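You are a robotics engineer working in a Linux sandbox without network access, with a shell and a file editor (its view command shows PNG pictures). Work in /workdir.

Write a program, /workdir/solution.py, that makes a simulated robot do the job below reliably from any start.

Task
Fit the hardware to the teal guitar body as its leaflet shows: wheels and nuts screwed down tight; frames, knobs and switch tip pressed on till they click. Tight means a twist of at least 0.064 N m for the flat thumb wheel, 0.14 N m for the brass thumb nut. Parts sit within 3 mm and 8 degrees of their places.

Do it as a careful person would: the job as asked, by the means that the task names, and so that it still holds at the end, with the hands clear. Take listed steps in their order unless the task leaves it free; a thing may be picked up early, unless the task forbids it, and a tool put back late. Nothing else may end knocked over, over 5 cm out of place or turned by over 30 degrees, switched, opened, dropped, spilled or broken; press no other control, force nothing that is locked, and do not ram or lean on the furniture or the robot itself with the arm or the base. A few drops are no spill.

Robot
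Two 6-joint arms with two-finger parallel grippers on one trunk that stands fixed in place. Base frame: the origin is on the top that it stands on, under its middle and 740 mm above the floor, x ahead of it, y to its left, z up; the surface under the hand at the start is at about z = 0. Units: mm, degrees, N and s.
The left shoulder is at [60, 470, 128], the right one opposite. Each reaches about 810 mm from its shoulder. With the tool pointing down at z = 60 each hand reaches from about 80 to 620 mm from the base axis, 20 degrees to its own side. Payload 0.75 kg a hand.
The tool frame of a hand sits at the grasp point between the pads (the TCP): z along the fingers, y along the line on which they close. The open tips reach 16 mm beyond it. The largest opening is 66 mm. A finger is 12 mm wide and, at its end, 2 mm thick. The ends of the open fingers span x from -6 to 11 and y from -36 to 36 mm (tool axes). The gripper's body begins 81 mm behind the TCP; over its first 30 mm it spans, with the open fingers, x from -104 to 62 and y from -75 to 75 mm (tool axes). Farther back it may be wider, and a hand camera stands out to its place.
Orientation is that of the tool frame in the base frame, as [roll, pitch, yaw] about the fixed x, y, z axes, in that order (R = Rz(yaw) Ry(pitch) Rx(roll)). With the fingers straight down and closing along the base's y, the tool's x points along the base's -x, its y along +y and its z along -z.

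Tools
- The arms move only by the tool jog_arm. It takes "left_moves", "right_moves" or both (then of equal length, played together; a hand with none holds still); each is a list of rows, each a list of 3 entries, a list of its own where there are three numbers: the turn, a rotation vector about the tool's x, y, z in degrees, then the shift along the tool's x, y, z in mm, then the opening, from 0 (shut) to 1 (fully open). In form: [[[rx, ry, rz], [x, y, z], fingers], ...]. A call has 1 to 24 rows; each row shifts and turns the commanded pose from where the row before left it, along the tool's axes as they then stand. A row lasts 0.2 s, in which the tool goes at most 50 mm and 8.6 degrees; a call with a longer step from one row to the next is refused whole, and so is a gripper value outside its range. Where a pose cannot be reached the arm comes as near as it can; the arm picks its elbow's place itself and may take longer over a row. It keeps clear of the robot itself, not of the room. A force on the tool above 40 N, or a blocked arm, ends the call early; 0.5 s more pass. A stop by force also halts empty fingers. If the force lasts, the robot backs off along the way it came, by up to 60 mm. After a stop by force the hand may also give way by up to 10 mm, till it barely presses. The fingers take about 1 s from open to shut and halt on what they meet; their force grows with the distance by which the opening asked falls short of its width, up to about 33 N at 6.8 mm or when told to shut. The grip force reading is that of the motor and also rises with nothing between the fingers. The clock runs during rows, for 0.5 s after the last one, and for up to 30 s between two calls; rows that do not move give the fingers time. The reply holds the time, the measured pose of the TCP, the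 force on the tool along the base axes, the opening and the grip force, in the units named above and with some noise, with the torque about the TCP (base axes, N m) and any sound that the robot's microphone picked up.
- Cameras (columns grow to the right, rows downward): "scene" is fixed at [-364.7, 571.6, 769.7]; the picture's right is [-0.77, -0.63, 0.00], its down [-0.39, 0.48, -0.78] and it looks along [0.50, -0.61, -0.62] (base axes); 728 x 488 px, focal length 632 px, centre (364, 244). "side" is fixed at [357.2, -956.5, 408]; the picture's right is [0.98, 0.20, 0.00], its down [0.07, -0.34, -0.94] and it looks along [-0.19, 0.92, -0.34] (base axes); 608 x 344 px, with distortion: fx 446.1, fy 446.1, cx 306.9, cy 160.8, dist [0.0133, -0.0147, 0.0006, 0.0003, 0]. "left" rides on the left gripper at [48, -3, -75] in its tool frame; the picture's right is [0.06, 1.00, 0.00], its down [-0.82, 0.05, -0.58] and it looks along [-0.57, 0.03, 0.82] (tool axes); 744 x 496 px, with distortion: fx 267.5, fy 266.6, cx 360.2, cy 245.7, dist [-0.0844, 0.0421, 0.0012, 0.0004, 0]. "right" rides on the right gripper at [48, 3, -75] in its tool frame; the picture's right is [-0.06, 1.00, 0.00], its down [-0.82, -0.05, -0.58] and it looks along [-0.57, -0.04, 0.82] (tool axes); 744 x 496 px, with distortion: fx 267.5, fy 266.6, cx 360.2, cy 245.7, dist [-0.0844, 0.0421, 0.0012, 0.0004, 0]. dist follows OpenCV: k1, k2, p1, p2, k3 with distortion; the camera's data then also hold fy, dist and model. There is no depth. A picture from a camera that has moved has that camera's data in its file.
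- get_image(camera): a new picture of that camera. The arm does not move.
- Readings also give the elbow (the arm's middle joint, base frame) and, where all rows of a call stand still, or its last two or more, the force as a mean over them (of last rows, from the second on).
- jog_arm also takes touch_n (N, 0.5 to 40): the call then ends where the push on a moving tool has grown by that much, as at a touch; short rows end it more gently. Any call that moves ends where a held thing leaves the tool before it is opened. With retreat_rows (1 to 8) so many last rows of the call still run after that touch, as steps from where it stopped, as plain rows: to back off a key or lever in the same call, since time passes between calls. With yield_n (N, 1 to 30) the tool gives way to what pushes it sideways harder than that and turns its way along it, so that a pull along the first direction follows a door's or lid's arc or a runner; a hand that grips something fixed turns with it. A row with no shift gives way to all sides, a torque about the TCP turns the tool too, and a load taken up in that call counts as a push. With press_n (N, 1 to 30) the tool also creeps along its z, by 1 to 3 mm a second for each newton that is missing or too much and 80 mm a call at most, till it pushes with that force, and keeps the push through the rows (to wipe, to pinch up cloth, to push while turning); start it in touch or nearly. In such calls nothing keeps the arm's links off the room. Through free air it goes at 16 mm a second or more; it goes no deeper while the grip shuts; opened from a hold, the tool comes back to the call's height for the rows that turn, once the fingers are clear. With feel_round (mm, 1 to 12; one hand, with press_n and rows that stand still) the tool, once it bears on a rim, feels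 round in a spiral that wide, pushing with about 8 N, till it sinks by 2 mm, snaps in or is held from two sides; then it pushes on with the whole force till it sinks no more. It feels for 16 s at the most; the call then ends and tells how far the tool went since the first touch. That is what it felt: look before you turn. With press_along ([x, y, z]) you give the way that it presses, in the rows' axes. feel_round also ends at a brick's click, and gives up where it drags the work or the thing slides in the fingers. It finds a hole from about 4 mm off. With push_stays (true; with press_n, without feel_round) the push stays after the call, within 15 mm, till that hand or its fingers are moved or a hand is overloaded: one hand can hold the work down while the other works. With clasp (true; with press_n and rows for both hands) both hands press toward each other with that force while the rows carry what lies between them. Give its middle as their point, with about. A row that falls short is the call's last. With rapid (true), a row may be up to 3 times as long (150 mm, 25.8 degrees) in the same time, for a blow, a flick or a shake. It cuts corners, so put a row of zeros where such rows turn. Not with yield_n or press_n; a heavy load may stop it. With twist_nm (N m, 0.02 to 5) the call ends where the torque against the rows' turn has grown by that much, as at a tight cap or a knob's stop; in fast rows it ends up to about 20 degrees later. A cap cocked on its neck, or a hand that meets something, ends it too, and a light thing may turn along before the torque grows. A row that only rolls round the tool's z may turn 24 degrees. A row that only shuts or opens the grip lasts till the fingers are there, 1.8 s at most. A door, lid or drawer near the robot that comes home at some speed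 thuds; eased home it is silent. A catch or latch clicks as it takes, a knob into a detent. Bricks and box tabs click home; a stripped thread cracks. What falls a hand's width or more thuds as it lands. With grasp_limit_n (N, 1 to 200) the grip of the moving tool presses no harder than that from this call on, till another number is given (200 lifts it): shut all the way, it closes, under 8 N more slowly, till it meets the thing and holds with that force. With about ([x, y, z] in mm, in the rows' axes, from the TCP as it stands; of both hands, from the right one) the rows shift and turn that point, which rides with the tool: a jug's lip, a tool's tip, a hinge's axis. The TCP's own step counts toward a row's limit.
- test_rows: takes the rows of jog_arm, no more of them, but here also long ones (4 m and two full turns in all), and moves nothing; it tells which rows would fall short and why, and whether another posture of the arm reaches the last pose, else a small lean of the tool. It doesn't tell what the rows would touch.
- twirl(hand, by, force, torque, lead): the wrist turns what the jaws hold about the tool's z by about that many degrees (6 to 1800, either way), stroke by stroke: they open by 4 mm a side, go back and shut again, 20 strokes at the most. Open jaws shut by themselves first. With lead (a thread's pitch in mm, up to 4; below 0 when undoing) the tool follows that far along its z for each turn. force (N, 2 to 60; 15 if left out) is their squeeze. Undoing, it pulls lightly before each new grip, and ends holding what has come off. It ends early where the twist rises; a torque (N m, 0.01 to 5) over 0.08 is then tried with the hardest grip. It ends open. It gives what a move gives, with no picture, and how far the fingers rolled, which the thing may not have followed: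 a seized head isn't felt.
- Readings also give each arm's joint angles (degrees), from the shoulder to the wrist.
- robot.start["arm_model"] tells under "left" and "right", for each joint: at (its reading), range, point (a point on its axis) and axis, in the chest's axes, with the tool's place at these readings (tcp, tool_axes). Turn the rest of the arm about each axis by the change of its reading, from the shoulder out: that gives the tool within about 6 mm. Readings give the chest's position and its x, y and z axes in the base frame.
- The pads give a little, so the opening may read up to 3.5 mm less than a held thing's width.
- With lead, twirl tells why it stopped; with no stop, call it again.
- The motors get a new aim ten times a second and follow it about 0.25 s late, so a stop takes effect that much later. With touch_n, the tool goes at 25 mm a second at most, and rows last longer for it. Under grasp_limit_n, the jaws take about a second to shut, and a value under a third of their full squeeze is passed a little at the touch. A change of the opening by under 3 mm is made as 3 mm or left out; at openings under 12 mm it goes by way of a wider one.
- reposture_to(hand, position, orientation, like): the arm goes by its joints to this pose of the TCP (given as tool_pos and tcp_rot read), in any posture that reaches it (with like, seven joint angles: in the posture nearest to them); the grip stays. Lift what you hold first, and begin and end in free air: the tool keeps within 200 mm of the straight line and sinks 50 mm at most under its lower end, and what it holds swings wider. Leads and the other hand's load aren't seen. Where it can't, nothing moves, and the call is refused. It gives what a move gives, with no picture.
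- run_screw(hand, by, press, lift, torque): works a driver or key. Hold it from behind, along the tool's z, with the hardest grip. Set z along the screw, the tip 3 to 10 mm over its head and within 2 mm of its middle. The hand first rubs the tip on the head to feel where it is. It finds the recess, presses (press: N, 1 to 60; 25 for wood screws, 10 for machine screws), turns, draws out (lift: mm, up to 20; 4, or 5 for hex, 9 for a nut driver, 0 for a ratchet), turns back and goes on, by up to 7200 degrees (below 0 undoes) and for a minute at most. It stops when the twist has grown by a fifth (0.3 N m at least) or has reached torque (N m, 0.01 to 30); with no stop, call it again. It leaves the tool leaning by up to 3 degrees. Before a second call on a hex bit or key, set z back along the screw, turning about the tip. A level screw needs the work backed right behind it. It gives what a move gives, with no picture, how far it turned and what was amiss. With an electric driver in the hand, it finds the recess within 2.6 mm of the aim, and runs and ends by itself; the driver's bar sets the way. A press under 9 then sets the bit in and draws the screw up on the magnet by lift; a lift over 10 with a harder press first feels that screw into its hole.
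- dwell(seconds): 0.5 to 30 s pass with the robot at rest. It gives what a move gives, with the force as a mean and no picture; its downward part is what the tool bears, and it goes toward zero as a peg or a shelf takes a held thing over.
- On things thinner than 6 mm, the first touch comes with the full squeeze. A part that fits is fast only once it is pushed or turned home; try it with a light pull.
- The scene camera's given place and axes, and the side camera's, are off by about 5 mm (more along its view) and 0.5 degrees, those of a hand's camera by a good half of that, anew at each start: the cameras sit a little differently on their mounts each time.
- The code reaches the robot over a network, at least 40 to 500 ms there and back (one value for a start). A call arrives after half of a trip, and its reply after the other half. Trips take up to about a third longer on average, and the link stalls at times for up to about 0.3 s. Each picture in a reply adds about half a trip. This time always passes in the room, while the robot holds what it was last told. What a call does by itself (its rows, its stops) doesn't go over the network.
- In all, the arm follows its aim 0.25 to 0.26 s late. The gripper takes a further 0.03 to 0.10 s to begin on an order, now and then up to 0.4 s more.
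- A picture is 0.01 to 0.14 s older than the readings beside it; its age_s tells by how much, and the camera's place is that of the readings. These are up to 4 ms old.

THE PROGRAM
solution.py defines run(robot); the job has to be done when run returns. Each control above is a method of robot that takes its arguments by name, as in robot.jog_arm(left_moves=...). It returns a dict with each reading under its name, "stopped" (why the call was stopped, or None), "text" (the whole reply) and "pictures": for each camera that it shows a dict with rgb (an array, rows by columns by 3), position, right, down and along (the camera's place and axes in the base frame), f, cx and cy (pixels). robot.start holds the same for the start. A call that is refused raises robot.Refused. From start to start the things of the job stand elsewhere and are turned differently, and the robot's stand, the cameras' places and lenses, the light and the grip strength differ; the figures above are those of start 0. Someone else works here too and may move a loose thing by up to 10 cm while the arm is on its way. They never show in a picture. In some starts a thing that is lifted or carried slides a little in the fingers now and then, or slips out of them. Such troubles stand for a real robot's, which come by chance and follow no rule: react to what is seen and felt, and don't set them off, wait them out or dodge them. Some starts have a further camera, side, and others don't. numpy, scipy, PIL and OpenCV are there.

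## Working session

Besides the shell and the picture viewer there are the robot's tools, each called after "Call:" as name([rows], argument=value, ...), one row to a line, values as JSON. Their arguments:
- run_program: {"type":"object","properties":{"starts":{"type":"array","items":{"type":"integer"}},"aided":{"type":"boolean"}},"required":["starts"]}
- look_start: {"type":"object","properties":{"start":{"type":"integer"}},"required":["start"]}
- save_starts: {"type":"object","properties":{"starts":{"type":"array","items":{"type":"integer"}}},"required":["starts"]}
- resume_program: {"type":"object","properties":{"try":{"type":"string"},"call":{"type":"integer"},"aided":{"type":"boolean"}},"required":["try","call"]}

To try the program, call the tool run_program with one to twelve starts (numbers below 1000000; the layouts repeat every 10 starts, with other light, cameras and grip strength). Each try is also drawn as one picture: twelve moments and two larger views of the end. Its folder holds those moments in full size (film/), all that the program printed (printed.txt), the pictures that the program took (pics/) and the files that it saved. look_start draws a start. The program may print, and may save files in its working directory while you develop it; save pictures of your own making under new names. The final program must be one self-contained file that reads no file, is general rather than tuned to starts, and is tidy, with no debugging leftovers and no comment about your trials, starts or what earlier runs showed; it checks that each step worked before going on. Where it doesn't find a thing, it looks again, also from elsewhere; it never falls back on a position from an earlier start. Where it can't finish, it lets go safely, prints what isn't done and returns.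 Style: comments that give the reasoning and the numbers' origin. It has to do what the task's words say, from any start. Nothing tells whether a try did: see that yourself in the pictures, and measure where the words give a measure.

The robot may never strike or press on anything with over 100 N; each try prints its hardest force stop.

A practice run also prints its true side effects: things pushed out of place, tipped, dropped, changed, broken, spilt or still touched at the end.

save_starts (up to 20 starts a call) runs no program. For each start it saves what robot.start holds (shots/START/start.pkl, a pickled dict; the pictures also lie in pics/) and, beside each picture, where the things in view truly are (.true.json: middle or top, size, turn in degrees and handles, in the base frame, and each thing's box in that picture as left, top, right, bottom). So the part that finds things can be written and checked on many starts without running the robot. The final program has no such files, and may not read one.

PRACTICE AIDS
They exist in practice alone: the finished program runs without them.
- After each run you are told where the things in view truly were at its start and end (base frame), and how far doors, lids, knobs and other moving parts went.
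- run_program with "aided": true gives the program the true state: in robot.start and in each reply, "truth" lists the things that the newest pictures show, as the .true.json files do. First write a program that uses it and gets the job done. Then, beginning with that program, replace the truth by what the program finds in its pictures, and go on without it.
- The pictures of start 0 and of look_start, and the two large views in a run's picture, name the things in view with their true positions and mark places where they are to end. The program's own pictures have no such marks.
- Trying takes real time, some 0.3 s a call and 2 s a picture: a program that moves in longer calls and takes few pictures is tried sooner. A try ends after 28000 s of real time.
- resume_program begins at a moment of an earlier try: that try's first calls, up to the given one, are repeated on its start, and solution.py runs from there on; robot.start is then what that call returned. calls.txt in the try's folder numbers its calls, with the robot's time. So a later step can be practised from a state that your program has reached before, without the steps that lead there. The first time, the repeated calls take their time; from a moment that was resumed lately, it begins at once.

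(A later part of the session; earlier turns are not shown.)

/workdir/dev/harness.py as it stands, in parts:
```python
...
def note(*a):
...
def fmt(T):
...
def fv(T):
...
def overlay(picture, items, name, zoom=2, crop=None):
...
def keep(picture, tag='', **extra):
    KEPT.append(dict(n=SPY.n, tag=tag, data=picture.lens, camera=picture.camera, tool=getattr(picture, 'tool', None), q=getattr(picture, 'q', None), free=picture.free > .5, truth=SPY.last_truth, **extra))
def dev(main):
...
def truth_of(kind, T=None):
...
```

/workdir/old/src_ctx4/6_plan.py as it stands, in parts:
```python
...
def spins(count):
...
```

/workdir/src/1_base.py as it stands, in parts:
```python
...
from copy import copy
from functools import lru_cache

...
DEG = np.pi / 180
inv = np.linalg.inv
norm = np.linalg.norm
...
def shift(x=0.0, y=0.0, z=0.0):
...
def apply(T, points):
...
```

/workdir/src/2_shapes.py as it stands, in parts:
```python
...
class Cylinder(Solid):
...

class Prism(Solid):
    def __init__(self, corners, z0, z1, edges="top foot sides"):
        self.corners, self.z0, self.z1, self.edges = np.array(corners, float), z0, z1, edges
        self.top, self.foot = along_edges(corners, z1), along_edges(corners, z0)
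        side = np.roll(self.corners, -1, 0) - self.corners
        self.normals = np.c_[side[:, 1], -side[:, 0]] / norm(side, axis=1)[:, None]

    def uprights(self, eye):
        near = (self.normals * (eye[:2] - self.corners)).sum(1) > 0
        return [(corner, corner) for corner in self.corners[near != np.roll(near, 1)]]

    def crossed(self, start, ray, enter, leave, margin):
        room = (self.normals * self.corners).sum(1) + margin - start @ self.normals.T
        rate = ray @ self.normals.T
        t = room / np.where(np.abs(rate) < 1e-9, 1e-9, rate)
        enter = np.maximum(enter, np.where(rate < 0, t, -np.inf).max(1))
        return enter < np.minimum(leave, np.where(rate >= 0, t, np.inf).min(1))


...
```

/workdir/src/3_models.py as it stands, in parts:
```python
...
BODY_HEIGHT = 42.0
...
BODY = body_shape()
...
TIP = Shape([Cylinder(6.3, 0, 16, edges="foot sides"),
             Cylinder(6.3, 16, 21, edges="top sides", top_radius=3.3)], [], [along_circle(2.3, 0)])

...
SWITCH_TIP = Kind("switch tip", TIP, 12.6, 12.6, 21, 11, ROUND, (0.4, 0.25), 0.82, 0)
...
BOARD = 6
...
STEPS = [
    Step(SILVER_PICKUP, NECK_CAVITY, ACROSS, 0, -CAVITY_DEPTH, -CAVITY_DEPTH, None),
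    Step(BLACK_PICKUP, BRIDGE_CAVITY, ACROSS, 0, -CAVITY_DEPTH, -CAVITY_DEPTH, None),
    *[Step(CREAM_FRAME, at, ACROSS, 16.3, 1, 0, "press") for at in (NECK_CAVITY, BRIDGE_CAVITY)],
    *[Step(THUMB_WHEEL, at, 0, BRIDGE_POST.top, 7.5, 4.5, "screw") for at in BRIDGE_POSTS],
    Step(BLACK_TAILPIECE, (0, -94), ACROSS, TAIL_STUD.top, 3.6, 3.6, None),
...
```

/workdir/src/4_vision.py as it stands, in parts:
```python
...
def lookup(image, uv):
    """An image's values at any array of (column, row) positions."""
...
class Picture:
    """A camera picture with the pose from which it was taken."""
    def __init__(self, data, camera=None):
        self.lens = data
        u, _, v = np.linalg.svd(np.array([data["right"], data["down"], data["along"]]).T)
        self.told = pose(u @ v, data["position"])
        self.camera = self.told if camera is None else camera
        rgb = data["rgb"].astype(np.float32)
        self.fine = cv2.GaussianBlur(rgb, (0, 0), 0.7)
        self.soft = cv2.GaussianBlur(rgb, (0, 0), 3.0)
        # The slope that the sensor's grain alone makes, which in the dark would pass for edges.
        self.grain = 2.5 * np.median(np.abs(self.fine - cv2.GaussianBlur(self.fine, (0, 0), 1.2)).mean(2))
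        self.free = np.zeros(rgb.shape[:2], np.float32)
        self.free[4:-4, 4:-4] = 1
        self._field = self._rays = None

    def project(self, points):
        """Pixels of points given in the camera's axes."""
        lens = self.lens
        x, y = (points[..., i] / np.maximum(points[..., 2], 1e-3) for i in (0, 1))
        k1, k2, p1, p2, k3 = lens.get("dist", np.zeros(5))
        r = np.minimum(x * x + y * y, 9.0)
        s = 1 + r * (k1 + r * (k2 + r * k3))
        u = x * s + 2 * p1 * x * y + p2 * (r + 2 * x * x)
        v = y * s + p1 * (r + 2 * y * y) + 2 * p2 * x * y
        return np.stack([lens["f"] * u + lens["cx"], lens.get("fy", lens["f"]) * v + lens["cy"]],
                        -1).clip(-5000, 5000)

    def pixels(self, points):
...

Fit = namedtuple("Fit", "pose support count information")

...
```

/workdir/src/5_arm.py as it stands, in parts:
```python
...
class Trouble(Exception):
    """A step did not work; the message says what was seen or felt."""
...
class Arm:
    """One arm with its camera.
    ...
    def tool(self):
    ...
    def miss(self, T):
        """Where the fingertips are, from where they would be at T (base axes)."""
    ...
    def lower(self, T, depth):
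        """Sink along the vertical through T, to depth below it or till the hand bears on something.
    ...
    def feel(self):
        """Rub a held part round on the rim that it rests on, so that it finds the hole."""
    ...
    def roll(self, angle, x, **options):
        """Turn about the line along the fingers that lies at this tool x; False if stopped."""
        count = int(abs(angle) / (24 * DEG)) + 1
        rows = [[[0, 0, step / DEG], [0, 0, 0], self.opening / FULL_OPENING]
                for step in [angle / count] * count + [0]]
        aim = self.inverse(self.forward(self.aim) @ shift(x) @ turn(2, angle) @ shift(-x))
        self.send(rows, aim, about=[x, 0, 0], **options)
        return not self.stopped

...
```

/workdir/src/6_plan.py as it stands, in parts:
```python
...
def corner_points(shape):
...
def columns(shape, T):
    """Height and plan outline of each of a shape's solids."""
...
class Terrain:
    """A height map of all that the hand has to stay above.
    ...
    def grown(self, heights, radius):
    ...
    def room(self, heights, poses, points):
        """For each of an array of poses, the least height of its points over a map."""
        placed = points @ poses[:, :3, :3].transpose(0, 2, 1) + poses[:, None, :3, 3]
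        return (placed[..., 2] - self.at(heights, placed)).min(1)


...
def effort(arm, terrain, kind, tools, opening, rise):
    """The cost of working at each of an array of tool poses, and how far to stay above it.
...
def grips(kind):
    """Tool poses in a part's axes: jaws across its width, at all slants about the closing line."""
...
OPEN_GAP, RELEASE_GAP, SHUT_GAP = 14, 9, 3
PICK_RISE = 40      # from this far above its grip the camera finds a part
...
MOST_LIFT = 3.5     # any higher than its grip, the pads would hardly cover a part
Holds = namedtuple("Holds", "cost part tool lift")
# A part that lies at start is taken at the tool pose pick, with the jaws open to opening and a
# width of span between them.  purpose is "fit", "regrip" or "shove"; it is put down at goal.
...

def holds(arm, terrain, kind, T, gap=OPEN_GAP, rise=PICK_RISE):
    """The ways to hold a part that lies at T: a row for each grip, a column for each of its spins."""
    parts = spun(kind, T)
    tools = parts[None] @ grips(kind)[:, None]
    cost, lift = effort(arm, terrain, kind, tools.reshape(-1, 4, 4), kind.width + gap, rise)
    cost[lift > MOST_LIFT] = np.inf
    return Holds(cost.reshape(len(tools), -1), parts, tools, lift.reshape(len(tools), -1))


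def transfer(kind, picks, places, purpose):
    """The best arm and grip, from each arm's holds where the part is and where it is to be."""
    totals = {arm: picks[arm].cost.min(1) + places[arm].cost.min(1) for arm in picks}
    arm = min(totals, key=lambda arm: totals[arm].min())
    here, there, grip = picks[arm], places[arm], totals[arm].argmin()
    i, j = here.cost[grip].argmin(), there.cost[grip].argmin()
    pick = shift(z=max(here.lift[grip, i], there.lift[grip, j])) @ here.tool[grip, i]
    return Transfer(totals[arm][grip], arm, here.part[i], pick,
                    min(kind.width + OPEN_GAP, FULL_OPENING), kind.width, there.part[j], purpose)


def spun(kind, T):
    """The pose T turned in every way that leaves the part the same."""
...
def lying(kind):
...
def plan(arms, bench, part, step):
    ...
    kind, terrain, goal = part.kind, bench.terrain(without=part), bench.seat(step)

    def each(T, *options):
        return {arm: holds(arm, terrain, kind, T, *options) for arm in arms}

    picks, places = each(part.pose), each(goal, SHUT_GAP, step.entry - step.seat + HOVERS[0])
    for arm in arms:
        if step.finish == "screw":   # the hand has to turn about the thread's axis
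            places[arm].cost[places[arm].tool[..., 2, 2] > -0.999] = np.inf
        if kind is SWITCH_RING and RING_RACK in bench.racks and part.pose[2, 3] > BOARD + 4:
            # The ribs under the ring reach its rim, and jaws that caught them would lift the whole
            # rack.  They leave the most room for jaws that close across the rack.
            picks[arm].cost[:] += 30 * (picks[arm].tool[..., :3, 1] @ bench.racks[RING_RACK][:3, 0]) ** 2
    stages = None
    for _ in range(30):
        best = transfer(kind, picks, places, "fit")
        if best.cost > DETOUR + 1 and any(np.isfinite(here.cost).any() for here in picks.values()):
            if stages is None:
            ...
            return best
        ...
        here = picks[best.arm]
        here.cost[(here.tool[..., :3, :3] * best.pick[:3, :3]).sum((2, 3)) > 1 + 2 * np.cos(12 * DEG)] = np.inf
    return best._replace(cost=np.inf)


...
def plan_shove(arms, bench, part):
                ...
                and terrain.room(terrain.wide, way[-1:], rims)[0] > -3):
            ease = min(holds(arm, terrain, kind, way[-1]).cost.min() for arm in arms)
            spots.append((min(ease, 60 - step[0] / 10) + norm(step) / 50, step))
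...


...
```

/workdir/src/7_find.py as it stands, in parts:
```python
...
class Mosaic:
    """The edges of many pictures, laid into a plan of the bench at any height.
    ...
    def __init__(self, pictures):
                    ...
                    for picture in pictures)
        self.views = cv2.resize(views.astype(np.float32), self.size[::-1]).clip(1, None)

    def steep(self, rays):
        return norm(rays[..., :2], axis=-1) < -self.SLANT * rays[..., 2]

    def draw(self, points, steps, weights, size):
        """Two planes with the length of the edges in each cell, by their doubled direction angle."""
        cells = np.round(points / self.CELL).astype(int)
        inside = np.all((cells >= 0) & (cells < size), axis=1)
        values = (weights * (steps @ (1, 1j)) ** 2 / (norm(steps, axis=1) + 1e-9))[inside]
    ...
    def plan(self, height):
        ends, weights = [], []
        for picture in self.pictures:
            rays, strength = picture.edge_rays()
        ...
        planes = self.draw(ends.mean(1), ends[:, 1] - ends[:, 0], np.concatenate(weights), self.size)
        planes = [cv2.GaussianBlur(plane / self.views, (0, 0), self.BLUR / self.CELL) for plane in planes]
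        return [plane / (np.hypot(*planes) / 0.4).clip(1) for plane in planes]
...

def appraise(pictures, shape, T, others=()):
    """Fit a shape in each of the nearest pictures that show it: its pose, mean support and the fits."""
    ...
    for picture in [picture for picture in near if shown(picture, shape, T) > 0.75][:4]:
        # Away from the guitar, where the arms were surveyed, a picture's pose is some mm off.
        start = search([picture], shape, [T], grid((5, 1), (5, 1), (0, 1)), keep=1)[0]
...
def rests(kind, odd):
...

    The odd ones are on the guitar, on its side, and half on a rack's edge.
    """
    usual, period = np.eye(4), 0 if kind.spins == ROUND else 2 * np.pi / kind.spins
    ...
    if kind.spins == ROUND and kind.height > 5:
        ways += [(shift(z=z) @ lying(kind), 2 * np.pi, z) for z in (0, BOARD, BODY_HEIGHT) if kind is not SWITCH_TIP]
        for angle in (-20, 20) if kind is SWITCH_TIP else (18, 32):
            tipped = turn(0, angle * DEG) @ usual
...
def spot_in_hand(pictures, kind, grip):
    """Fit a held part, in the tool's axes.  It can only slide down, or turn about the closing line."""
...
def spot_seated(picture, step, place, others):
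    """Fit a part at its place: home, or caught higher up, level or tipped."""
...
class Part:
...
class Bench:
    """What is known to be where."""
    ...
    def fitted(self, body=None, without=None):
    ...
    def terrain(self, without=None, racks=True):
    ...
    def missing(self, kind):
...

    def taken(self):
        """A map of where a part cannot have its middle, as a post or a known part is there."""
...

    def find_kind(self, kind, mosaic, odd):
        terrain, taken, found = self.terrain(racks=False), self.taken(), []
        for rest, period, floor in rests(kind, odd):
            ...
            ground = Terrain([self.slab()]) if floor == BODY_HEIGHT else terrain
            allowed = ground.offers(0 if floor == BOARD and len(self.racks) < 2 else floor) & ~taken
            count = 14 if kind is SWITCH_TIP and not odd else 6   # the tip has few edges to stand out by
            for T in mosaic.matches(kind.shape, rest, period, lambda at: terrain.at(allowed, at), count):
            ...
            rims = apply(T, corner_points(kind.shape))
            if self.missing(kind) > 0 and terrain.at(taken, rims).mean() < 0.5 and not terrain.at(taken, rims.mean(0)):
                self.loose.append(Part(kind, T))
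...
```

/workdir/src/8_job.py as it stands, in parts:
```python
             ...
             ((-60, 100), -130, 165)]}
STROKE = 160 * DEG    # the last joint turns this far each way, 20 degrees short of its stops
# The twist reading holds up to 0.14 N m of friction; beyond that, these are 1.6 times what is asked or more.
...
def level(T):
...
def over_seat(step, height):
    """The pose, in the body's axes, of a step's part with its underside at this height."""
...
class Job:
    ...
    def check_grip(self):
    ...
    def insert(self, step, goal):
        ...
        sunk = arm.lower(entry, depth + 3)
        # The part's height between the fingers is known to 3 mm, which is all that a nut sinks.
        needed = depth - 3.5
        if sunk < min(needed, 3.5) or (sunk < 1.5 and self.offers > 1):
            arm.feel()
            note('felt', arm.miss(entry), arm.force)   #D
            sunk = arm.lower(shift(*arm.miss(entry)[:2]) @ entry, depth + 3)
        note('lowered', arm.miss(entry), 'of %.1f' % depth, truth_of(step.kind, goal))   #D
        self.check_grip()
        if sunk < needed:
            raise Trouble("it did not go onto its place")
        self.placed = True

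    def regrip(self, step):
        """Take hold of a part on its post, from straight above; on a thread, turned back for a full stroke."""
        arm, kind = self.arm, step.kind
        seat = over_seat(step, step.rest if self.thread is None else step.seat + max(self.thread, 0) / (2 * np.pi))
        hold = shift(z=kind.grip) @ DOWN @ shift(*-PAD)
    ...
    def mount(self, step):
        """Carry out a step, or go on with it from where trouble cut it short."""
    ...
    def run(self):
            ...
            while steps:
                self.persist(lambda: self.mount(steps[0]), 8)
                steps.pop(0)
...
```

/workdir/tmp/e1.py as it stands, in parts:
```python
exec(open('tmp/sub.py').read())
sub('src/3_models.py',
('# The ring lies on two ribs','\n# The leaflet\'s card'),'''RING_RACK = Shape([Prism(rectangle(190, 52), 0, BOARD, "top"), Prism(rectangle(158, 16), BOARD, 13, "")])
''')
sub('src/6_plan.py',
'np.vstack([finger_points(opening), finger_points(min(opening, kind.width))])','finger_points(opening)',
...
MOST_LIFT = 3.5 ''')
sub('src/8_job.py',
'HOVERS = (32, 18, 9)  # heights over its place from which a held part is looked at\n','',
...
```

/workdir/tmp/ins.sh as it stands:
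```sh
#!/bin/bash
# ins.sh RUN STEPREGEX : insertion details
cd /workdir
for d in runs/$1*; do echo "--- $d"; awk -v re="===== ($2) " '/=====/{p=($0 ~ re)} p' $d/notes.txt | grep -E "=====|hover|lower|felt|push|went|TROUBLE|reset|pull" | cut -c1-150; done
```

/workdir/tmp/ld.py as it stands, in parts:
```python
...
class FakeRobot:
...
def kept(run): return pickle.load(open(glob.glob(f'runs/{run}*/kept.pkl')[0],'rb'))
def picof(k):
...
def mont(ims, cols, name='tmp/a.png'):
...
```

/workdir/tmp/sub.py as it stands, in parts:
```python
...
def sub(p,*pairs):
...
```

```bash
cd /workdir; cat tmp/sub.py tmp/ld.py tmp/t5.py tmp/t8.py; grep -n "\.fine\|\.soft\|\.free\|edge_field\|edge_rays\|\.grain" src/*.py dev/harness.py | cut -c1-150
```

```text
import os; os.chdir('/workdir')
def sub(p,*pairs):
    s=open(p).read()
    for a,b in zip(pairs[::2],pairs[1::2]):
        if isinstance(a,tuple):
            i=s.index(a[0]); j=s.index(a[1],i) if a[1] else len(s); s=s[:i]+b+s[j:]
        else:
            assert a in s,a; s=s.replace(a,b)
    open(p,'w').write(s)
import pickle,glob,sys,time,os
os.chdir('/workdir')
for f in sorted(glob.glob('src/[0-9]*.py')): exec(compile(open(f).read(),f,'exec'))
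exec(open('dev/harness.py').read())
class FakeRobot:
    def __init__(s,n=0): s.start=pickle.load(open(f'shots/{n}/start.pkl','rb'))
def log(run): return pickle.load(open(glob.glob(f'runs/{run}*/log.pkl')[0],'rb'))
def kept(run): return pickle.load(open(glob.glob(f'runs/{run}*/kept.pkl')[0],'rb'))
def picof(k):
    p=Picture(k['data'],k['camera']);p.free=k['free'].astype(np.float32);p.tool=k['tool'];p.q=k['q'];return p
def mont(ims, cols, name='tmp/a.png'):
    h=max(i.shape[0] for i in ims); ww=max(i.shape[1] for i in ims)
    M=np.zeros(((len(ims)+cols-1)//cols*h,cols*ww,3),np.uint8)
    for k,i in enumerate(ims): M[k//cols*h:k//cols*h+i.shape[0],k%cols*ww:k%cols*ww+i.shape[1]]=i
    cv2.imwrite(name,M)
FakeRobot.dwell=lambda s,**k:s.start
FakeRobot.get_image=lambda s,**k:s.start
SCANS=['017_start0']+[f'018_start{n}' for n in (11,2,13,4,15,6,17,8,19)]
def scanset(run):
    """pictures re-located with the final calibration, body, truth"""
    import json
    B,cal=pickle.load(open(glob.glob(f'runs/{run}*/cal.pkl')[0],'rb')); arms={}
    n=int(run.split('start')[1])
    for side,off,m in cal: a=arms[side]=Arm(FakeRobot(n%20),side); a.offsets=off; a.mount=m
    P=[];T={}
    for k in kept(run):
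        for t in k['truth'] or []: T[(t['name'],tuple(t['centre']))]=t
        if k['tag']=='scene': continue
        p=picof(k); p.side=k['side']; p.tag=k['tag']; arms[p.side].locate(p); P.append(p)
    return P,B,list(T.values()),arms
exec(open('tmp/ld.py').read())
LOG=[]
def note(*a): LOG.append(' '.join(map(str,a)))
def one(run):
    cv2.setNumThreads(1); LOG.clear()
    P,B,T,arms=scanset(run); t=time.time(); b=Bench(list(arms.values()),B)
    b.find_card([p for p in P if p.tag=='card']); P=[p for p in P if p.tag=='scan']
    b.find_parts(P); s=f'{run} {time.time()-t:.0f}s card {fmt(b.card)} missing {[k.name for k in KINDS if b.missing(k)]}'
    for p in b.loose:
        tt=min(T,key=lambda t:norm(np.array(t['centre'][:2])-p.pose[:2,3])); d=p.pose[:3,3]-(*tt['centre'][:2],tt['foot_top_z'][0])
        if p.kind is SWITCH_TIP: s+=f'\n    tip {fmt(p.pose)} '+' '.join(l[-15:-2]+';' for l in LOG if 'tip' in l); tip=p
        elif not all(w in tt['name'] for w in p.kind.name.split()) or norm(d[:2])>12 or abs(d[2])>3.5: s+=f'\n    ?? {p.kind.name} {tt["name"]} {d}'
    s+=' racks '+' '.join(fmt(T) for T in b.racks.values())+' '.join(l[-7:] for l in LOG if 'rack' in l)
    pickle.dump((b.card,[(p.kind.name,p.pose) for p in b.loose],list(b.racks.values())),open(f'tmp/bench_{run}.pkl','wb')); open(f'tmp/cand_{run}.txt','w').write('\n'.join(LOG))
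    im=np.zeros((260,260,3),np.uint8)
    if not b.missing(SWITCH_TIP):
        p=appraise(P,TIP,tip.pose)[2][0][0]; u,v=p.pixels(tip.pose[None,:3,3])[0].astype(int); big=np.pad(overlay(p,[(TIP,tip.pose)],'',3),((130,130),(130,130),(0,0))); im=big[3*v:3*v+260,3*u:3*u+260]
    return s,im
if __name__=='__main__':
    from multiprocessing import Pool
    R=Pool(2).map(one,SCANS); print('\n'.join(r[0] for r in R)); mont([r[1] for r in R],5)
exec(open('tmp/d1.py').read().split("if __name__")[0])
def one(run):
    cv2.setNumThreads(1); b,arms=bench(run); s=run[4:]+':'; t=time.time()
    for step in STEPS:
        s+=' '+''.join(w[0] for w in step.kind.name.split()).upper()[:2]+step.kind.name[-1]
        for k in range(4):
            way,part=min(((plan(arms,b,p,step),p) for p in b.loose if p.kind is step.kind),key=lambda o:o[0].cost)
            if not np.isfinite(way.cost):
                t0=time.time()
                try: way=plan_shove(arms,b,part); s+=f' SHOVE[{fmt(part.pose)} tool {fmt(way.pick@DOWN)} op {way.opening:.0f} span {way.span:.0f} {time.time()-t0:.0f}s]'
                except Trouble: s+=' STUCK'+fmt(part.pose); break
            sl=lambda T:np.arccos(-T[2,2])/DEG
            s+=f'{way.arm.side[0]}{way.cost:.0f}'
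            a,c=sl(way.pick),sl(way.goal@inv(way.start)@way.pick)
            if max(a,c)>17: s+=f'({a:.0f},{c:.0f})'
            if way.purpose=='fit': break
            s+='>[%.0f,%.0f%s]'%(*way.goal[:2,3],'L' if lean(way.goal)>1 else ''); part.pose=way.goal
        b.loose.remove(part); b.done.append(step)
    return s+f' {time.time()-t:.0f}s'
if __name__=='__main__':
    from multiprocessing import Pool
    print('\n'.join(Pool(2).map(one,SCANS)))
src/4_vision.py:39:        self.fine = cv2.GaussianBlur(rgb, (0, 0), 0.7)
src/4_vision.py:40:        self.soft = cv2.GaussianBlur(rgb, (0, 0), 3.0)
src/4_vision.py:42:        self.grain = 2.5 * np.median(np.abs(self.fine - cv2.GaussianBlur(self.fine, (0, 0), 1.2)).mean(2))
src/4_vision.py:43:        self.free = np.zeros(rgb.shape[:2], np.float32)
src/4_vision.py:44:        self.free[4:-4, 4:-4] = 1
src/4_vision.py:63:        return lookup(self.free, uv) > 0.99
src/4_vision.py:73:                cv2.fillPoly(self.free, polygon, 0)
src/4_vision.py:74:                cv2.polylines(self.free, polygon, True, 0, 6)
src/4_vision.py:93:        fine = sum(lookup(self.fine, line + k * aside) for k in (-1, 0, 1)) / 3
src/4_vision.py:94:        soft = lookup(self.soft, line)
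src/4_vision.py:96:        contrast = (slope - soft_slope - self.grain) / (np.minimum(soft[:, 2:-2].mean(2), 70) + 12)
src/4_vision.py:105:    def edge_field(self):
src/4_vision.py:109:            for image in (self.fine, self.soft):
src/4_vision.py:113:            contrast = np.maximum(np.sqrt(xx + yy) - np.sqrt(soft_xx + soft_yy) - self.grain, 0)
src/4_vision.py:114:            contrast /= np.minimum(self.soft.mean(2), 70) + 12
src/4_vision.py:115:            weight = contrast / (contrast + 0.06) / (xx + yy + 1e-6) * self.free
src/4_vision.py:119:    def edge_rays(self):
src/4_vision.py:122:            field = self.edge_field()
src/4_vision.py:197:    fields = [cv2.GaussianBlur(picture.edge_field(), (0, 0), blur) for picture in pictures]
src/4_vision.py:250:    red, green, blue = cv2.split(picture.soft)
src/4_vision.py:252:    teal = cv2.GaussianBlur((teal - 0.4) * picture.free, (0, 0), 2)
src/7_find.py:41:            rays, strength = picture.edge_rays()
src/7_find.py:113:    rgb, wood = (lookup(picture.fine, uv[picture.shows(uv) | ~picture.shows(uv).any()]) + 3
src/7_find.py:124:        cover, steel = ([np.median(lookup(picture.fine, picture.pixels(apply(f.pose, points)))) + 3
dev/harness.py:51:    KEPT.append(dict(n=SPY.n, tag=tag, data=picture.lens, camera=picture.camera, tool=getattr(picture, 'tool', None), q=getattr(pict
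```

```bash
cd /workdir; cp -r src old/src_ctx7
python3 - <<'E'
exec(open('tmp/sub.py').read())
sub('src/1_base.py','from functools import lru_cache','from functools import cached_property, lru_cache')
sub('src/2_shapes.py','class Prism(Solid):','''class Cone(Cylinder):
    """The tapering end of a cylinder.  Its foot shows only where it is the outline."""

    def contour(self, eye):
        yield from super().contour(eye)
        points, directions = self.foot
        outward = (np.c_[directions[:, 1], -directions[:, 0]] * (eye - points)[:, :2]).sum(1)
        taper = (self.radius - self.top_radius) / (self.z1 - self.z0)
        keep = (outward < 0) & (outward + taper * (eye[2] - self.z0) > 0)
        yield points[keep], directions[keep]


class Prism(Solid):''')
sub('src/3_models.py','Cylinder(6.3, 16, 21, edges="top sides", top_radius=3.3)','Cone(6.3, 16, 21, edges="top sides", top_radius=3.3)')
sub('src/4_vision.py',
('        rgb = data["rgb"].astype(np.float32)\n','    def project(self'),'''        self.free = np.zeros(data["rgb"].shape[:2], np.uint8)   # 255 where no finger is in the way
        self.free[4:-4, 4:-4] = 255

    def blurred(self, sigma):
        return cv2.GaussianBlur(self.lens["rgb"].astype(np.float32), (0, 0), sigma)

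    @cached_property
    def fine(self):
        return self.blurred(0.7)

    @cached_property
    def soft(self):
        return self.blurred(3.0)

    @cached_property
    def grain(self):
        """The slope that the sensor's noise alone makes, which in the dark would pass for edges."""
        fine = self.blurred(0.7)
        return 2.5 * np.median(np.abs(fine - cv2.GaussianBlur(fine, (0, 0), 1.2)).mean(2))

    def window(self, points, margin=40):
        """The piece of the picture round some points, which is quicker to work on than the whole."""
        uv, lens = self.pixels(points), self.lens
        left, top = (uv.min(0) - margin).clip(0).astype(int)
        right, bottom = (uv.max(0) + margin).astype(int)
        area = np.s_[top:bottom, left:right]
        piece = Picture(dict(lens, rgb=lens["rgb"][area], cx=lens["cx"] - left, cy=lens["cy"] - top),
                        self.camera)
        piece.grain, piece.free = self.grain, self.free[area]
        return piece

''',
'lookup(self.free, uv) > 0.99','lookup(self.free, uv) > 252',
('    def edge_field(self):','Fit = namedtuple'),'''    @cached_property
    def edge_field(self):
        """Edge contrast with doubled direction angle, so that crossing edges cancel."""
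        terms = []
        for image in (self.fine, self.soft):
            gx, gy = (cv2.Sobel(image, -1, *d, scale=1 / 8) for d in ((1, 0), (0, 1)))
            terms.append([cv2.transform(a, np.ones((1, 3))) for a in (gx * gx, gy * gy, gx * gy)])
        (xx, yy, xy), (soft_xx, soft_yy, _) = terms
        contrast = np.maximum(np.sqrt(xx + yy) - np.sqrt(soft_xx + soft_yy) - self.grain, 0)
        contrast /= np.minimum(self.soft.mean(2), 70) + 12
        weight = contrast / (contrast + 0.06) / (xx + yy + 1e-6) * (self.free > 0)
        return np.dstack([(xx - yy) * weight, 2 * xy * weight])

    def edge_rays(self):
        """For each pixel on an edge: the rays to its two ends (base axes), and its strength."""
        field, lens = self.edge_field, self.lens
        strength, angle = norm(field, axis=2), np.arctan2(field[..., 1], field[..., 0]) / 2
        slopes = [(3000 * strength * f(angle)).astype(np.int16) for f in (np.cos, np.sin)]
        at = np.nonzero(cv2.Canny(*slopes, 950, 1300, L2gradient=True))
        half = 0.5 * np.c_[-np.sin(angle[at]), np.cos(angle[at])]
        uv = np.stack([np.c_[at[1], at[0]] + side * half for side in (-1, 1)], 1)
        matrix = np.array([[lens["f"], 0, lens["cx"]], [0, lens["fy"], lens["cy"]], [0, 0, 1]])
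        rays = cv2.undistortPoints(uv.reshape(-1, 1, 2), matrix, np.array(lens["dist"], float))
        rays = np.dstack([rays.reshape(-1, 2, 2), np.ones((len(uv), 2))])
        return rays @ self.camera[:3, :3].T, strength[at]


''',
'picture.edge_field(), (0, 0), blur','picture.edge_field, (0, 0), blur',
'(teal - 0.4) * picture.free,','(teal - 0.4) * (picture.free > 0),')
sub('src/7_find.py',
'''        self.views = cv2.resize(views.astype(np.float32), self.size[::-1]).clip(1, None)
''','''        self.views = cv2.resize(views.astype(np.float32), self.size[::-1]).clip(1, None)
        edges = []
        for picture, eye in zip(pictures, eyes):
            rays, strength = copy(picture).edge_rays()   # the copy takes its blurred images with it
            steep = self.steep(rays[:, 0])
            edges.append((np.tile(eye, (steep.sum(), 1, 1)), rays[steep, :, :2] / rays[steep, :, 2:],
                          strength[steep]))
        self.eyes, self.slants, self.strengths = map(np.concatenate, zip(*edges))
''',
('        ends, weights = [], []\n','        planes = [cv2.Gauss'),'''        ends = self.eyes[..., :2] + self.slants * (height - self.eyes[..., 2:]) - self.corner
        planes = self.draw(ends.mean(1), ends[:, 1] - ends[:, 0], self.strengths, self.size)
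''',
'''        # Away from the guitar, where''','''        picture = picture.window(apply(T, corner_points(shape)))
        # Away from the guitar, where''',
'def appraise(pictures, shape, T, others=()):','def appraise(pictures, shape, T):',
'''    The odd ones are on the guitar, on its side, and half on a rack's edge.
''','''    The odd ones are on the guitar, turned over, and half on a rack's edge.
''',
('''        ways += [(shift(z=z) @ lying(kind), 2 * np.pi, z)''','''        for angle in (-20'''),'''        other, period = (np.eye(4), 0) if kind is SWITCH_TIP else (lying(kind), 2 * np.pi)
        ways += [(shift(z=z) @ other, period, z) for z in (0, BOARD, BODY_HEIGHT)]
''',
('    def taken(self):','    def find_kind'),'''    def known(self):
        """A height map of the posts and the known parts, grown by 5 mm: no other part can be in them."""
        things = [(BODY, self.body)] + self.fitted() + [(part.kind.shape, part.pose) for part in self.loose]
        parts = Terrain([column for thing in things for column in columns(*thing)])
        return parts.grown(parts.heights, 5)

''',
'terrain, taken, found = self.terrain(racks=False), self.taken(), []','terrain, known, found = self.terrain(racks=False), self.known(), []',
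'''else floor) & ~taken''','''else floor)
            allowed &= known < floor + 3.5   # a part may lie on something as flat as the switch ring''',
('            if self.missing(kind) > 0 and terrain.at(taken',None),'''            inside = terrain.at(known, np.vstack([rims.mean(0), rims])) > rims[:, 2].min() + 4.5
            if self.missing(kind) > 0 and inside.mean() < 0.5 and not inside[0]:
                self.loose.append(Part(kind, T))
                known = self.known()
''')
sub('src/6_plan.py',
'''        placed = points @ poses[:, :3, :3].transpose(0, 2, 1) + poses[:, None, :3, 3]
        return (placed[..., 2] - self.at(heights, placed)).min(1)
''','''        rooms = []
        for some in np.array_split(poses, len(poses) // 500 + 1):
            placed = points @ some[:, :3, :3].transpose(0, 2, 1) + some[:, None, :3, 3]
            rooms.append((placed[..., 2] - self.at(heights, placed)).min(1))
        return np.concatenate(rooms)
''',
'Holds = namedtuple("Holds", "cost part tool lift")\n','',
('def holds(arm,','def transfer('),'''class Holds:
    """The ways to hold a part that lies at T: a row for each grip, a column for each of its spins."""

    def __init__(self, arm, terrain, kind, T, gap=OPEN_GAP, rise=PICK_RISE):
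        self.kind, self.parts = kind, spun(kind, T)
        cost, lift = effort(arm, terrain, kind, self.tools.reshape(-1, 4, 4), kind.width + gap, rise)
        cost[lift > MOST_LIFT] = np.inf
        self.cost, self.lift = (a.reshape(-1, kind.spins).astype(np.float32) for a in (cost, lift))

    @property
    def tools(self):
        return self.parts[None] @ grips(self.kind)[:, None]


''',
'@ here.tool[grip, i]','@ here.parts[i] @ grips(kind)[grip]','here.part[i]','here.parts[i]','there.part[j]','there.parts[j]',
'{arm: holds(arm,','{arm: Holds(arm,','min(holds(arm,','min(Holds(arm,','places[arm].tool[','places[arm].tools[','picks[arm].tool[','picks[arm].tools[','(here.tool[...','(here.tools[...')
sub('src/5_arm.py','''        count = int(abs(angle) / (24 * DEG)) + 1
''','''        count = int(abs(angle) * max(1 / (24 * DEG), abs(x) / 1.8)) + 1   # a quick roll may shift 2 mm a row
''')
sub('src/8_job.py',
('        # The part\'s height between the fingers is known to 3 mm','    def regrip('),'''        # The part's height between the fingers is known to 3 mm, which is all that a nut sinks.
        # A part that is to be pressed need only be well on its way.
        needed = depth / 2 if step.finish == "press" else depth - 3.5
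        if sunk < min(needed, 3.5) or (sunk < 1.5 and self.offers > 1):
            needed += min(sunk, 0)
            arm.feel()
            note('felt', arm.miss(entry), arm.force)   #D
            if norm(arm.miss(entry)[:2]) < ASTRAY:
                sunk = arm.lower(shift(*arm.miss(entry)[:2]) @ entry, depth + 3)
        note('lowered', arm.miss(entry), 'of %.1f' % depth, truth_of(step.kind, goal))   #D
        self.check_grip()
        if sunk < needed or norm(arm.miss(entry)[:2]) > ASTRAY:
            raise Trouble("it did not go onto its place")
        self.placed = True

''',
'STROKE = 160','ASTRAY = 5.0          # a hand that is this far to the side of its aim has slid off the post\nSTROKE = 160',
'self.mount(steps[0]), 8)','self.mount(steps[0]), 14)')
sub('dev/harness.py','picture.free > .5','np.packbits(picture.free > 0)')
sub('tmp/ld.py',"p.free=k['free'].astype(np.float32)","f=k['free'];p.free=(255*(f if f.ndim==2 else np.unpackbits(f).reshape(p.free.shape))).astype(np.uint8)")
sub('tmp/t5.py',"p=appraise(P,TIP,tip.pose)[2][0][0]","p=appraise(P,TIP,tip.pose)[2][0][0]; s+=' rss %d'%(__import__('resource').getrusage(0).ru_maxrss/1024)")
E
grep -h "lowered" runs/02[12]*/notes.txt | python3 -c "
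import sys,re,numpy as np
v=[[float(x) for x in re.findall(r'-?\d+\.\d*',l)[:4]] for l in sys.stdin]
v=np.array(v); d=np.hypot(v[:,0],v[:,1]); print(len(v)); print(np.round(np.c_[d,v][d>2.6],1))"
./mk.sh dev/all.py; time python3 tmp/t5.py | cut -c1-230
```

```text
140
[[ 16.7 -16.7   0.9  -2.6  17.7]
 [ 11.7 -11.6   1.5  -9.6  17.7]
 [  3.   -2.8   1.  -19.1  17.7]
 [ 11.3   9.5  -6.2 -16.2  10.3]
 [ 14.9 -14.1  -4.9 -15.   10.3]
 [ 15.7   6.   14.6 -15.   10.3]
 [  2.6   2.6  -0.2 -13.4  10.3]
 [  5.5  -5.3   1.7  -7.8  15.3]
 [  2.7   0.5   2.7  -5.8  10.3]
 [  2.7  -2.3   1.4 -18.8  17.7]]
2277 solution.py
017_start0 33s card (523.2 42.8 0.0|0.0 0.0 1.9) missing []
    tip (208.6 -313.7 6.2|90.0 0.0 -121.0) 0.85 0.16 0.4; 0.71 0.11 1.0; racks (378.1 -363.1 0.0|0.0 0.0 86.0) (431.6 298.7 0.0|0.0 0.0 89.4) 0.87 4  0.88 4 rss 204
018_start11 34s card (536.0 7.1 0.0|0.0 0.0 -0.6) missing []
    tip (585.8 -305.5 6.2|90.0 -0.0 -177.6) 0.97 0.28 0.5;  0.8 0.04 0.8; racks (384.6 -369.2 0.0|0.0 0.0 89.1) (450.3 309.1 0.0|0.0 0.0 90.8) 0.86 4  0.96 4 rss 239
018_start2 32s card (515.6 -26.5 0.0|0.0 0.0 0.8) missing []
    tip (231.4 -273.3 6.3|90.0 0.0 60.4) 0.79 0.29 0.9; 0.77 0.15 1.3; racks (390.1 -366.0 0.0|0.0 0.0 90.1) (493.1 316.5 0.0|0.0 0.0 92.7) 0.85 4  0.88 4 rss 205
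018_start13 34s card (508.5 -62.3 0.0|0.0 0.0 0.6) missing []
    tip (318.7 -393.6 6.2|90.0 0.0 -165.0) 0.82 0.09 0.6; 0.78 0.05 0.4; racks (379.6 -369.2 0.0|0.0 0.0 90.1) (440.8 290.1 0.0|0.0 0.0 87.3) 0.92 4  0.71 4 rss 240
018_start4 35s card (517.5 -16.6 0.0|0.0 0.0 2.1) missing []
    tip (362.0 -411.9 12.2|90.0 0.0 -33.9) 0.71 0.03 1.2; 0.88 0.25 0.7;  0.68 0.1 2.0; racks (405.4 -392.7 0.0|0.0 0.0 88.8) (509.5 325.7 0.0|0.0 0.0 64.3)) 0.9 4 ) 0.8 4 rss 241
018_start15 41s card (525.7 57.7 0.0|0.0 0.0 -0.4) missing []
    tip (81.8 -293.7 6.2|90.0 0.0 -57.9) 0.88 0.01 0.3; 0.72 0.01 0.9; 0.78 1.55 4.2;
    ?? thumb nut brass thumb nut [-0.99 -5.68  6.95] racks (386.4 -369.0 0.0|0.0 0.0 89.2) (437.7 288.7 0.0|0.0 0.0 91.7) 0.88 4 ) 0.9 4 rss 241
018_start6 35s card (520.7 -35.8 0.0|0.0 0.0 -1.0) missing []
    tip (196.2 -290.1 6.2|90.0 -0.0 -103.0) 0.73 0.14 0.9; 0.72 0.09 3.0; 0.78 0.71 2.5;  0.7 0.86 0.8; racks (390.6 -411.1 0.0|0.0 0.0 97.4) (399.5 288.4 0.0|0.0 0.0 64.0) 0.88 3  0.92 4 rss 240
018_start17 36s card (527.2 -32.0 0.0|0.0 0.0 -1.8) missing []
    tip (156.1 -248.5 6.2|90.0 -0.0 -123.2) 0.88 0.06 1.2; 0.71 0.04 1.3; 0.74 0.08 3.2; 0.83 1.56 2.4; 0.72 1.61 3.3; racks (419.8 -382.3 0.0|0.0 0.0 100.3) (454.2 332.7 0.0|0.0 0.0 84.8)) 0.9 4  0.83 4 rss 245
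018_start8 32s card (516.0 -25.4 0.0|0.0 0.0 -0.5) missing []
    tip (512.3 -281.8 6.3|90.0 -0.0 -150.4) 0.74 0.08 1.5; 0.75 0.23 0.9; 0.73 0.81 1.6; racks (353.8 -376.8 0.0|0.0 0.0 93.0) (488.5 321.5 0.0|0.0 0.0 116.7) 0.88 4  0.92 4 rss 245
018_start19 30s card (524.8 -28.1 0.0|0.0 0.0 2.2) missing []
    tip (97.8 -368.7 6.2|90.0 0.0 91.3)  0.83 0.3 0.6; 0.68 1.77 1.9; 0.71 0.75 1.9; racks (345.8 -394.5 0.0|0.0 0.0 86.4) (526.0 312.7 0.0|0.0 0.0 69.1) 0.93 4  0.88 4 rss 245
real	3m20.370s
user	5m46.281s
sys	0m2.337s
```

```bash
cd /workdir; cat > tmp/t9.py <<'E'
exec(open('tmp/ld.py').read())
def note(*a): print(*a)
run='022_start22'; K=kept(run); B,cal=pickle.load(open(f'runs/{run}/cal.pkl','rb')); arms={}
for side,off,m in cal: a=arms[side]=Arm(FakeRobot(2),side); a.offsets=off; a.mount=m
step=STEPS[12]; ims=[]
for k in K:
    if k['tag']=='done' and 830<k['n']<1095:
        p=picof(k); b=Bench(list(arms.values()),k['B']); b.done=STEPS[:12]; place=k['B']@over_seat(step,step.seat)
        f=spot_seated(p,step,place,b.fitted(k['B'])); print(k['n'],fv(inv(place)@f.pose),round(f.support/step.kind.clarity,2),f.count)
for lo,hi in ((830,842),(902,913)):
    P=[picof(k) for k in K if lo<k['n']<hi]; b=Bench(list(arms.values()),level(B)); b.done=[s for s in STEPS if s is not step]
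    b.done=list(STEPS[:12]); m=Mosaic(P)
    for odd in (False,True): b.find_kind(SWITCH_TIP,m,odd)
    print([fmt(p.pose) for p in b.loose])
for k in K:
    if k['tag']=='align' and 790<k['n']<1150:
        p=picof(k); p.arm=min(arms.values(),key=lambda a:norm((inv(p.tool)@p.camera-a.mount)[:3,3]))
        G=inv(p.tool)@k['P']; f=spot_in_hand([p],SWITCH_TIP,G); print(k['n'],fv(inv(G)@f.pose),round(f.support,2),f.count)
        T=p.tool@f.pose; u,v=p.pixels(apply(T,(0,0,10))[None])[0].astype(int); ims.append(overlay(p,[(TIP,T)],'',3,(u-50,v-50,u+50,v+50)))
mont(ims,6)
E
python3 tmp/t9.py
```

```text
832 (-0.04 -0.31 0.27|0.48 0.90 -0.00) 0.45 46
835 (0.16 0.47 2.78|14.64 -2.28 -0.32) 0.75 39
838 (0.08 -0.20 0.01|1.01 1.18 -0.00) 0.61 46
841 (0.30 0.14 0.26|0.67 0.64 -0.00) 0.45 46
855 (0.15 -0.24 -0.35|-0.59 -2.27 -0.00) 0.64 48
858 (0.51 0.30 -0.08|15.70 -1.73 -0.25) 0.66 39
861 (-0.04 -0.24 0.09|1.07 1.12 -0.00) 0.64 46
864 (0.10 0.06 0.27|1.77 1.05 -0.00) 0.45 46
903 (-1.52 -4.92 -0.10|6.99 0.81 0.06) 0.64 44
906 (0.25 0.43 0.39|-0.17 0.43 -0.00) 0.34 46
909 (0.30 -0.05 0.08|0.69 1.33 -0.00) 0.53 46
912 (-1.24 -0.26 5.73|2.14 -15.52 0.30) 0.72 39
979 (-0.15 -0.29 0.14|0.58 1.13 -0.00) 0.42 46
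982 (0.40 -0.81 2.88|16.85 -2.23 -0.31) 0.72 39
985 (0.51 -0.23 -0.21|-15.63 -2.14 0.30) 0.72 39
988 (0.37 0.22 0.27|0.35 1.24 0.00) 0.42 46
1082 (-4.60 5.16 -0.27|4.30 -2.88 0.30) 0.64 46
1085 (0.22 0.28 -0.09|0.43 -0.30 0.00) 0.51 45
1088 (0.11 -0.09 0.34|1.82 0.40 0.00) 0.42 46
1091 (0.33 0.27 0.28|0.57 1.42 0.00) 0.45 46
   cand switch tip (506.5 256.0 6.2|90.1 0.0 -104.6) 0.73 1.94 0.0 1
   cand switch tip (504.4 249.6 12.2|90.0 0.0 -105.2) 0.7 1.9 0.0 1
   cand switch tip (484.3 255.0 12.2|90.0 -0.0 74.3) 0.7 1.9 0.0 1
   cand switch tip (438.5 81.8 42.1|-0.0 0.0 -0.0) 0.95 0 1.1 4
   cand switch tip (502.8 253.2 11.2|109.9 -0.0 -105.7) 0.75 1.81 0.0 1
['(438.5 81.8 42.1|-0.0 0.0 -0.0)']
   cand switch tip (428.1 81.6 42.1|-0.0 -0.0 -0.0) 1.04 0 1.0 4
   cand switch tip (506.1 240.6 11.6|110.0 -0.0 -103.7) 0.73 2.04 0.0 1
['(428.1 81.6 42.1|-0.0 -0.0 -0.0)']
795 (-0.03 0.23 -0.03|0.67 0.01 0.01) 0.95 22
799 (-0.01 0.15 -0.01|0.48 0.02 0.00) 0.95 21
950 (0.31 -4.45 -0.26|-13.13 -0.59 0.11) 0.88 26
954 (0.35 -4.61 1.97|-10.93 -0.58 0.18) 0.88 24
1019 (0.05 1.15 4.18|-1.48 0.24 -0.01) 0.81 27
1023 (0.05 0.28 1.35|-0.15 0.12 0.00) 0.79 28
1033 (-0.01 -0.16 0.88|-1.24 -0.05 -0.01) 0.85 27
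1037 (-0.04 0.24 1.34|-0.52 -0.01 -0.00) 1.0 26
1050 (-0.02 2.53 -1.60|7.27 -0.05 0.02) 0.96 26
1054 (-0.02 2.57 -1.06|7.09 0.02 0.02) 0.96 25
1136 (-0.05 -0.13 -0.00|-0.28 0.08 0.01) 0.96 24
1140 (-0.02 -0.03 0.01|-0.11 -0.01 0.00) 0.88 24
```

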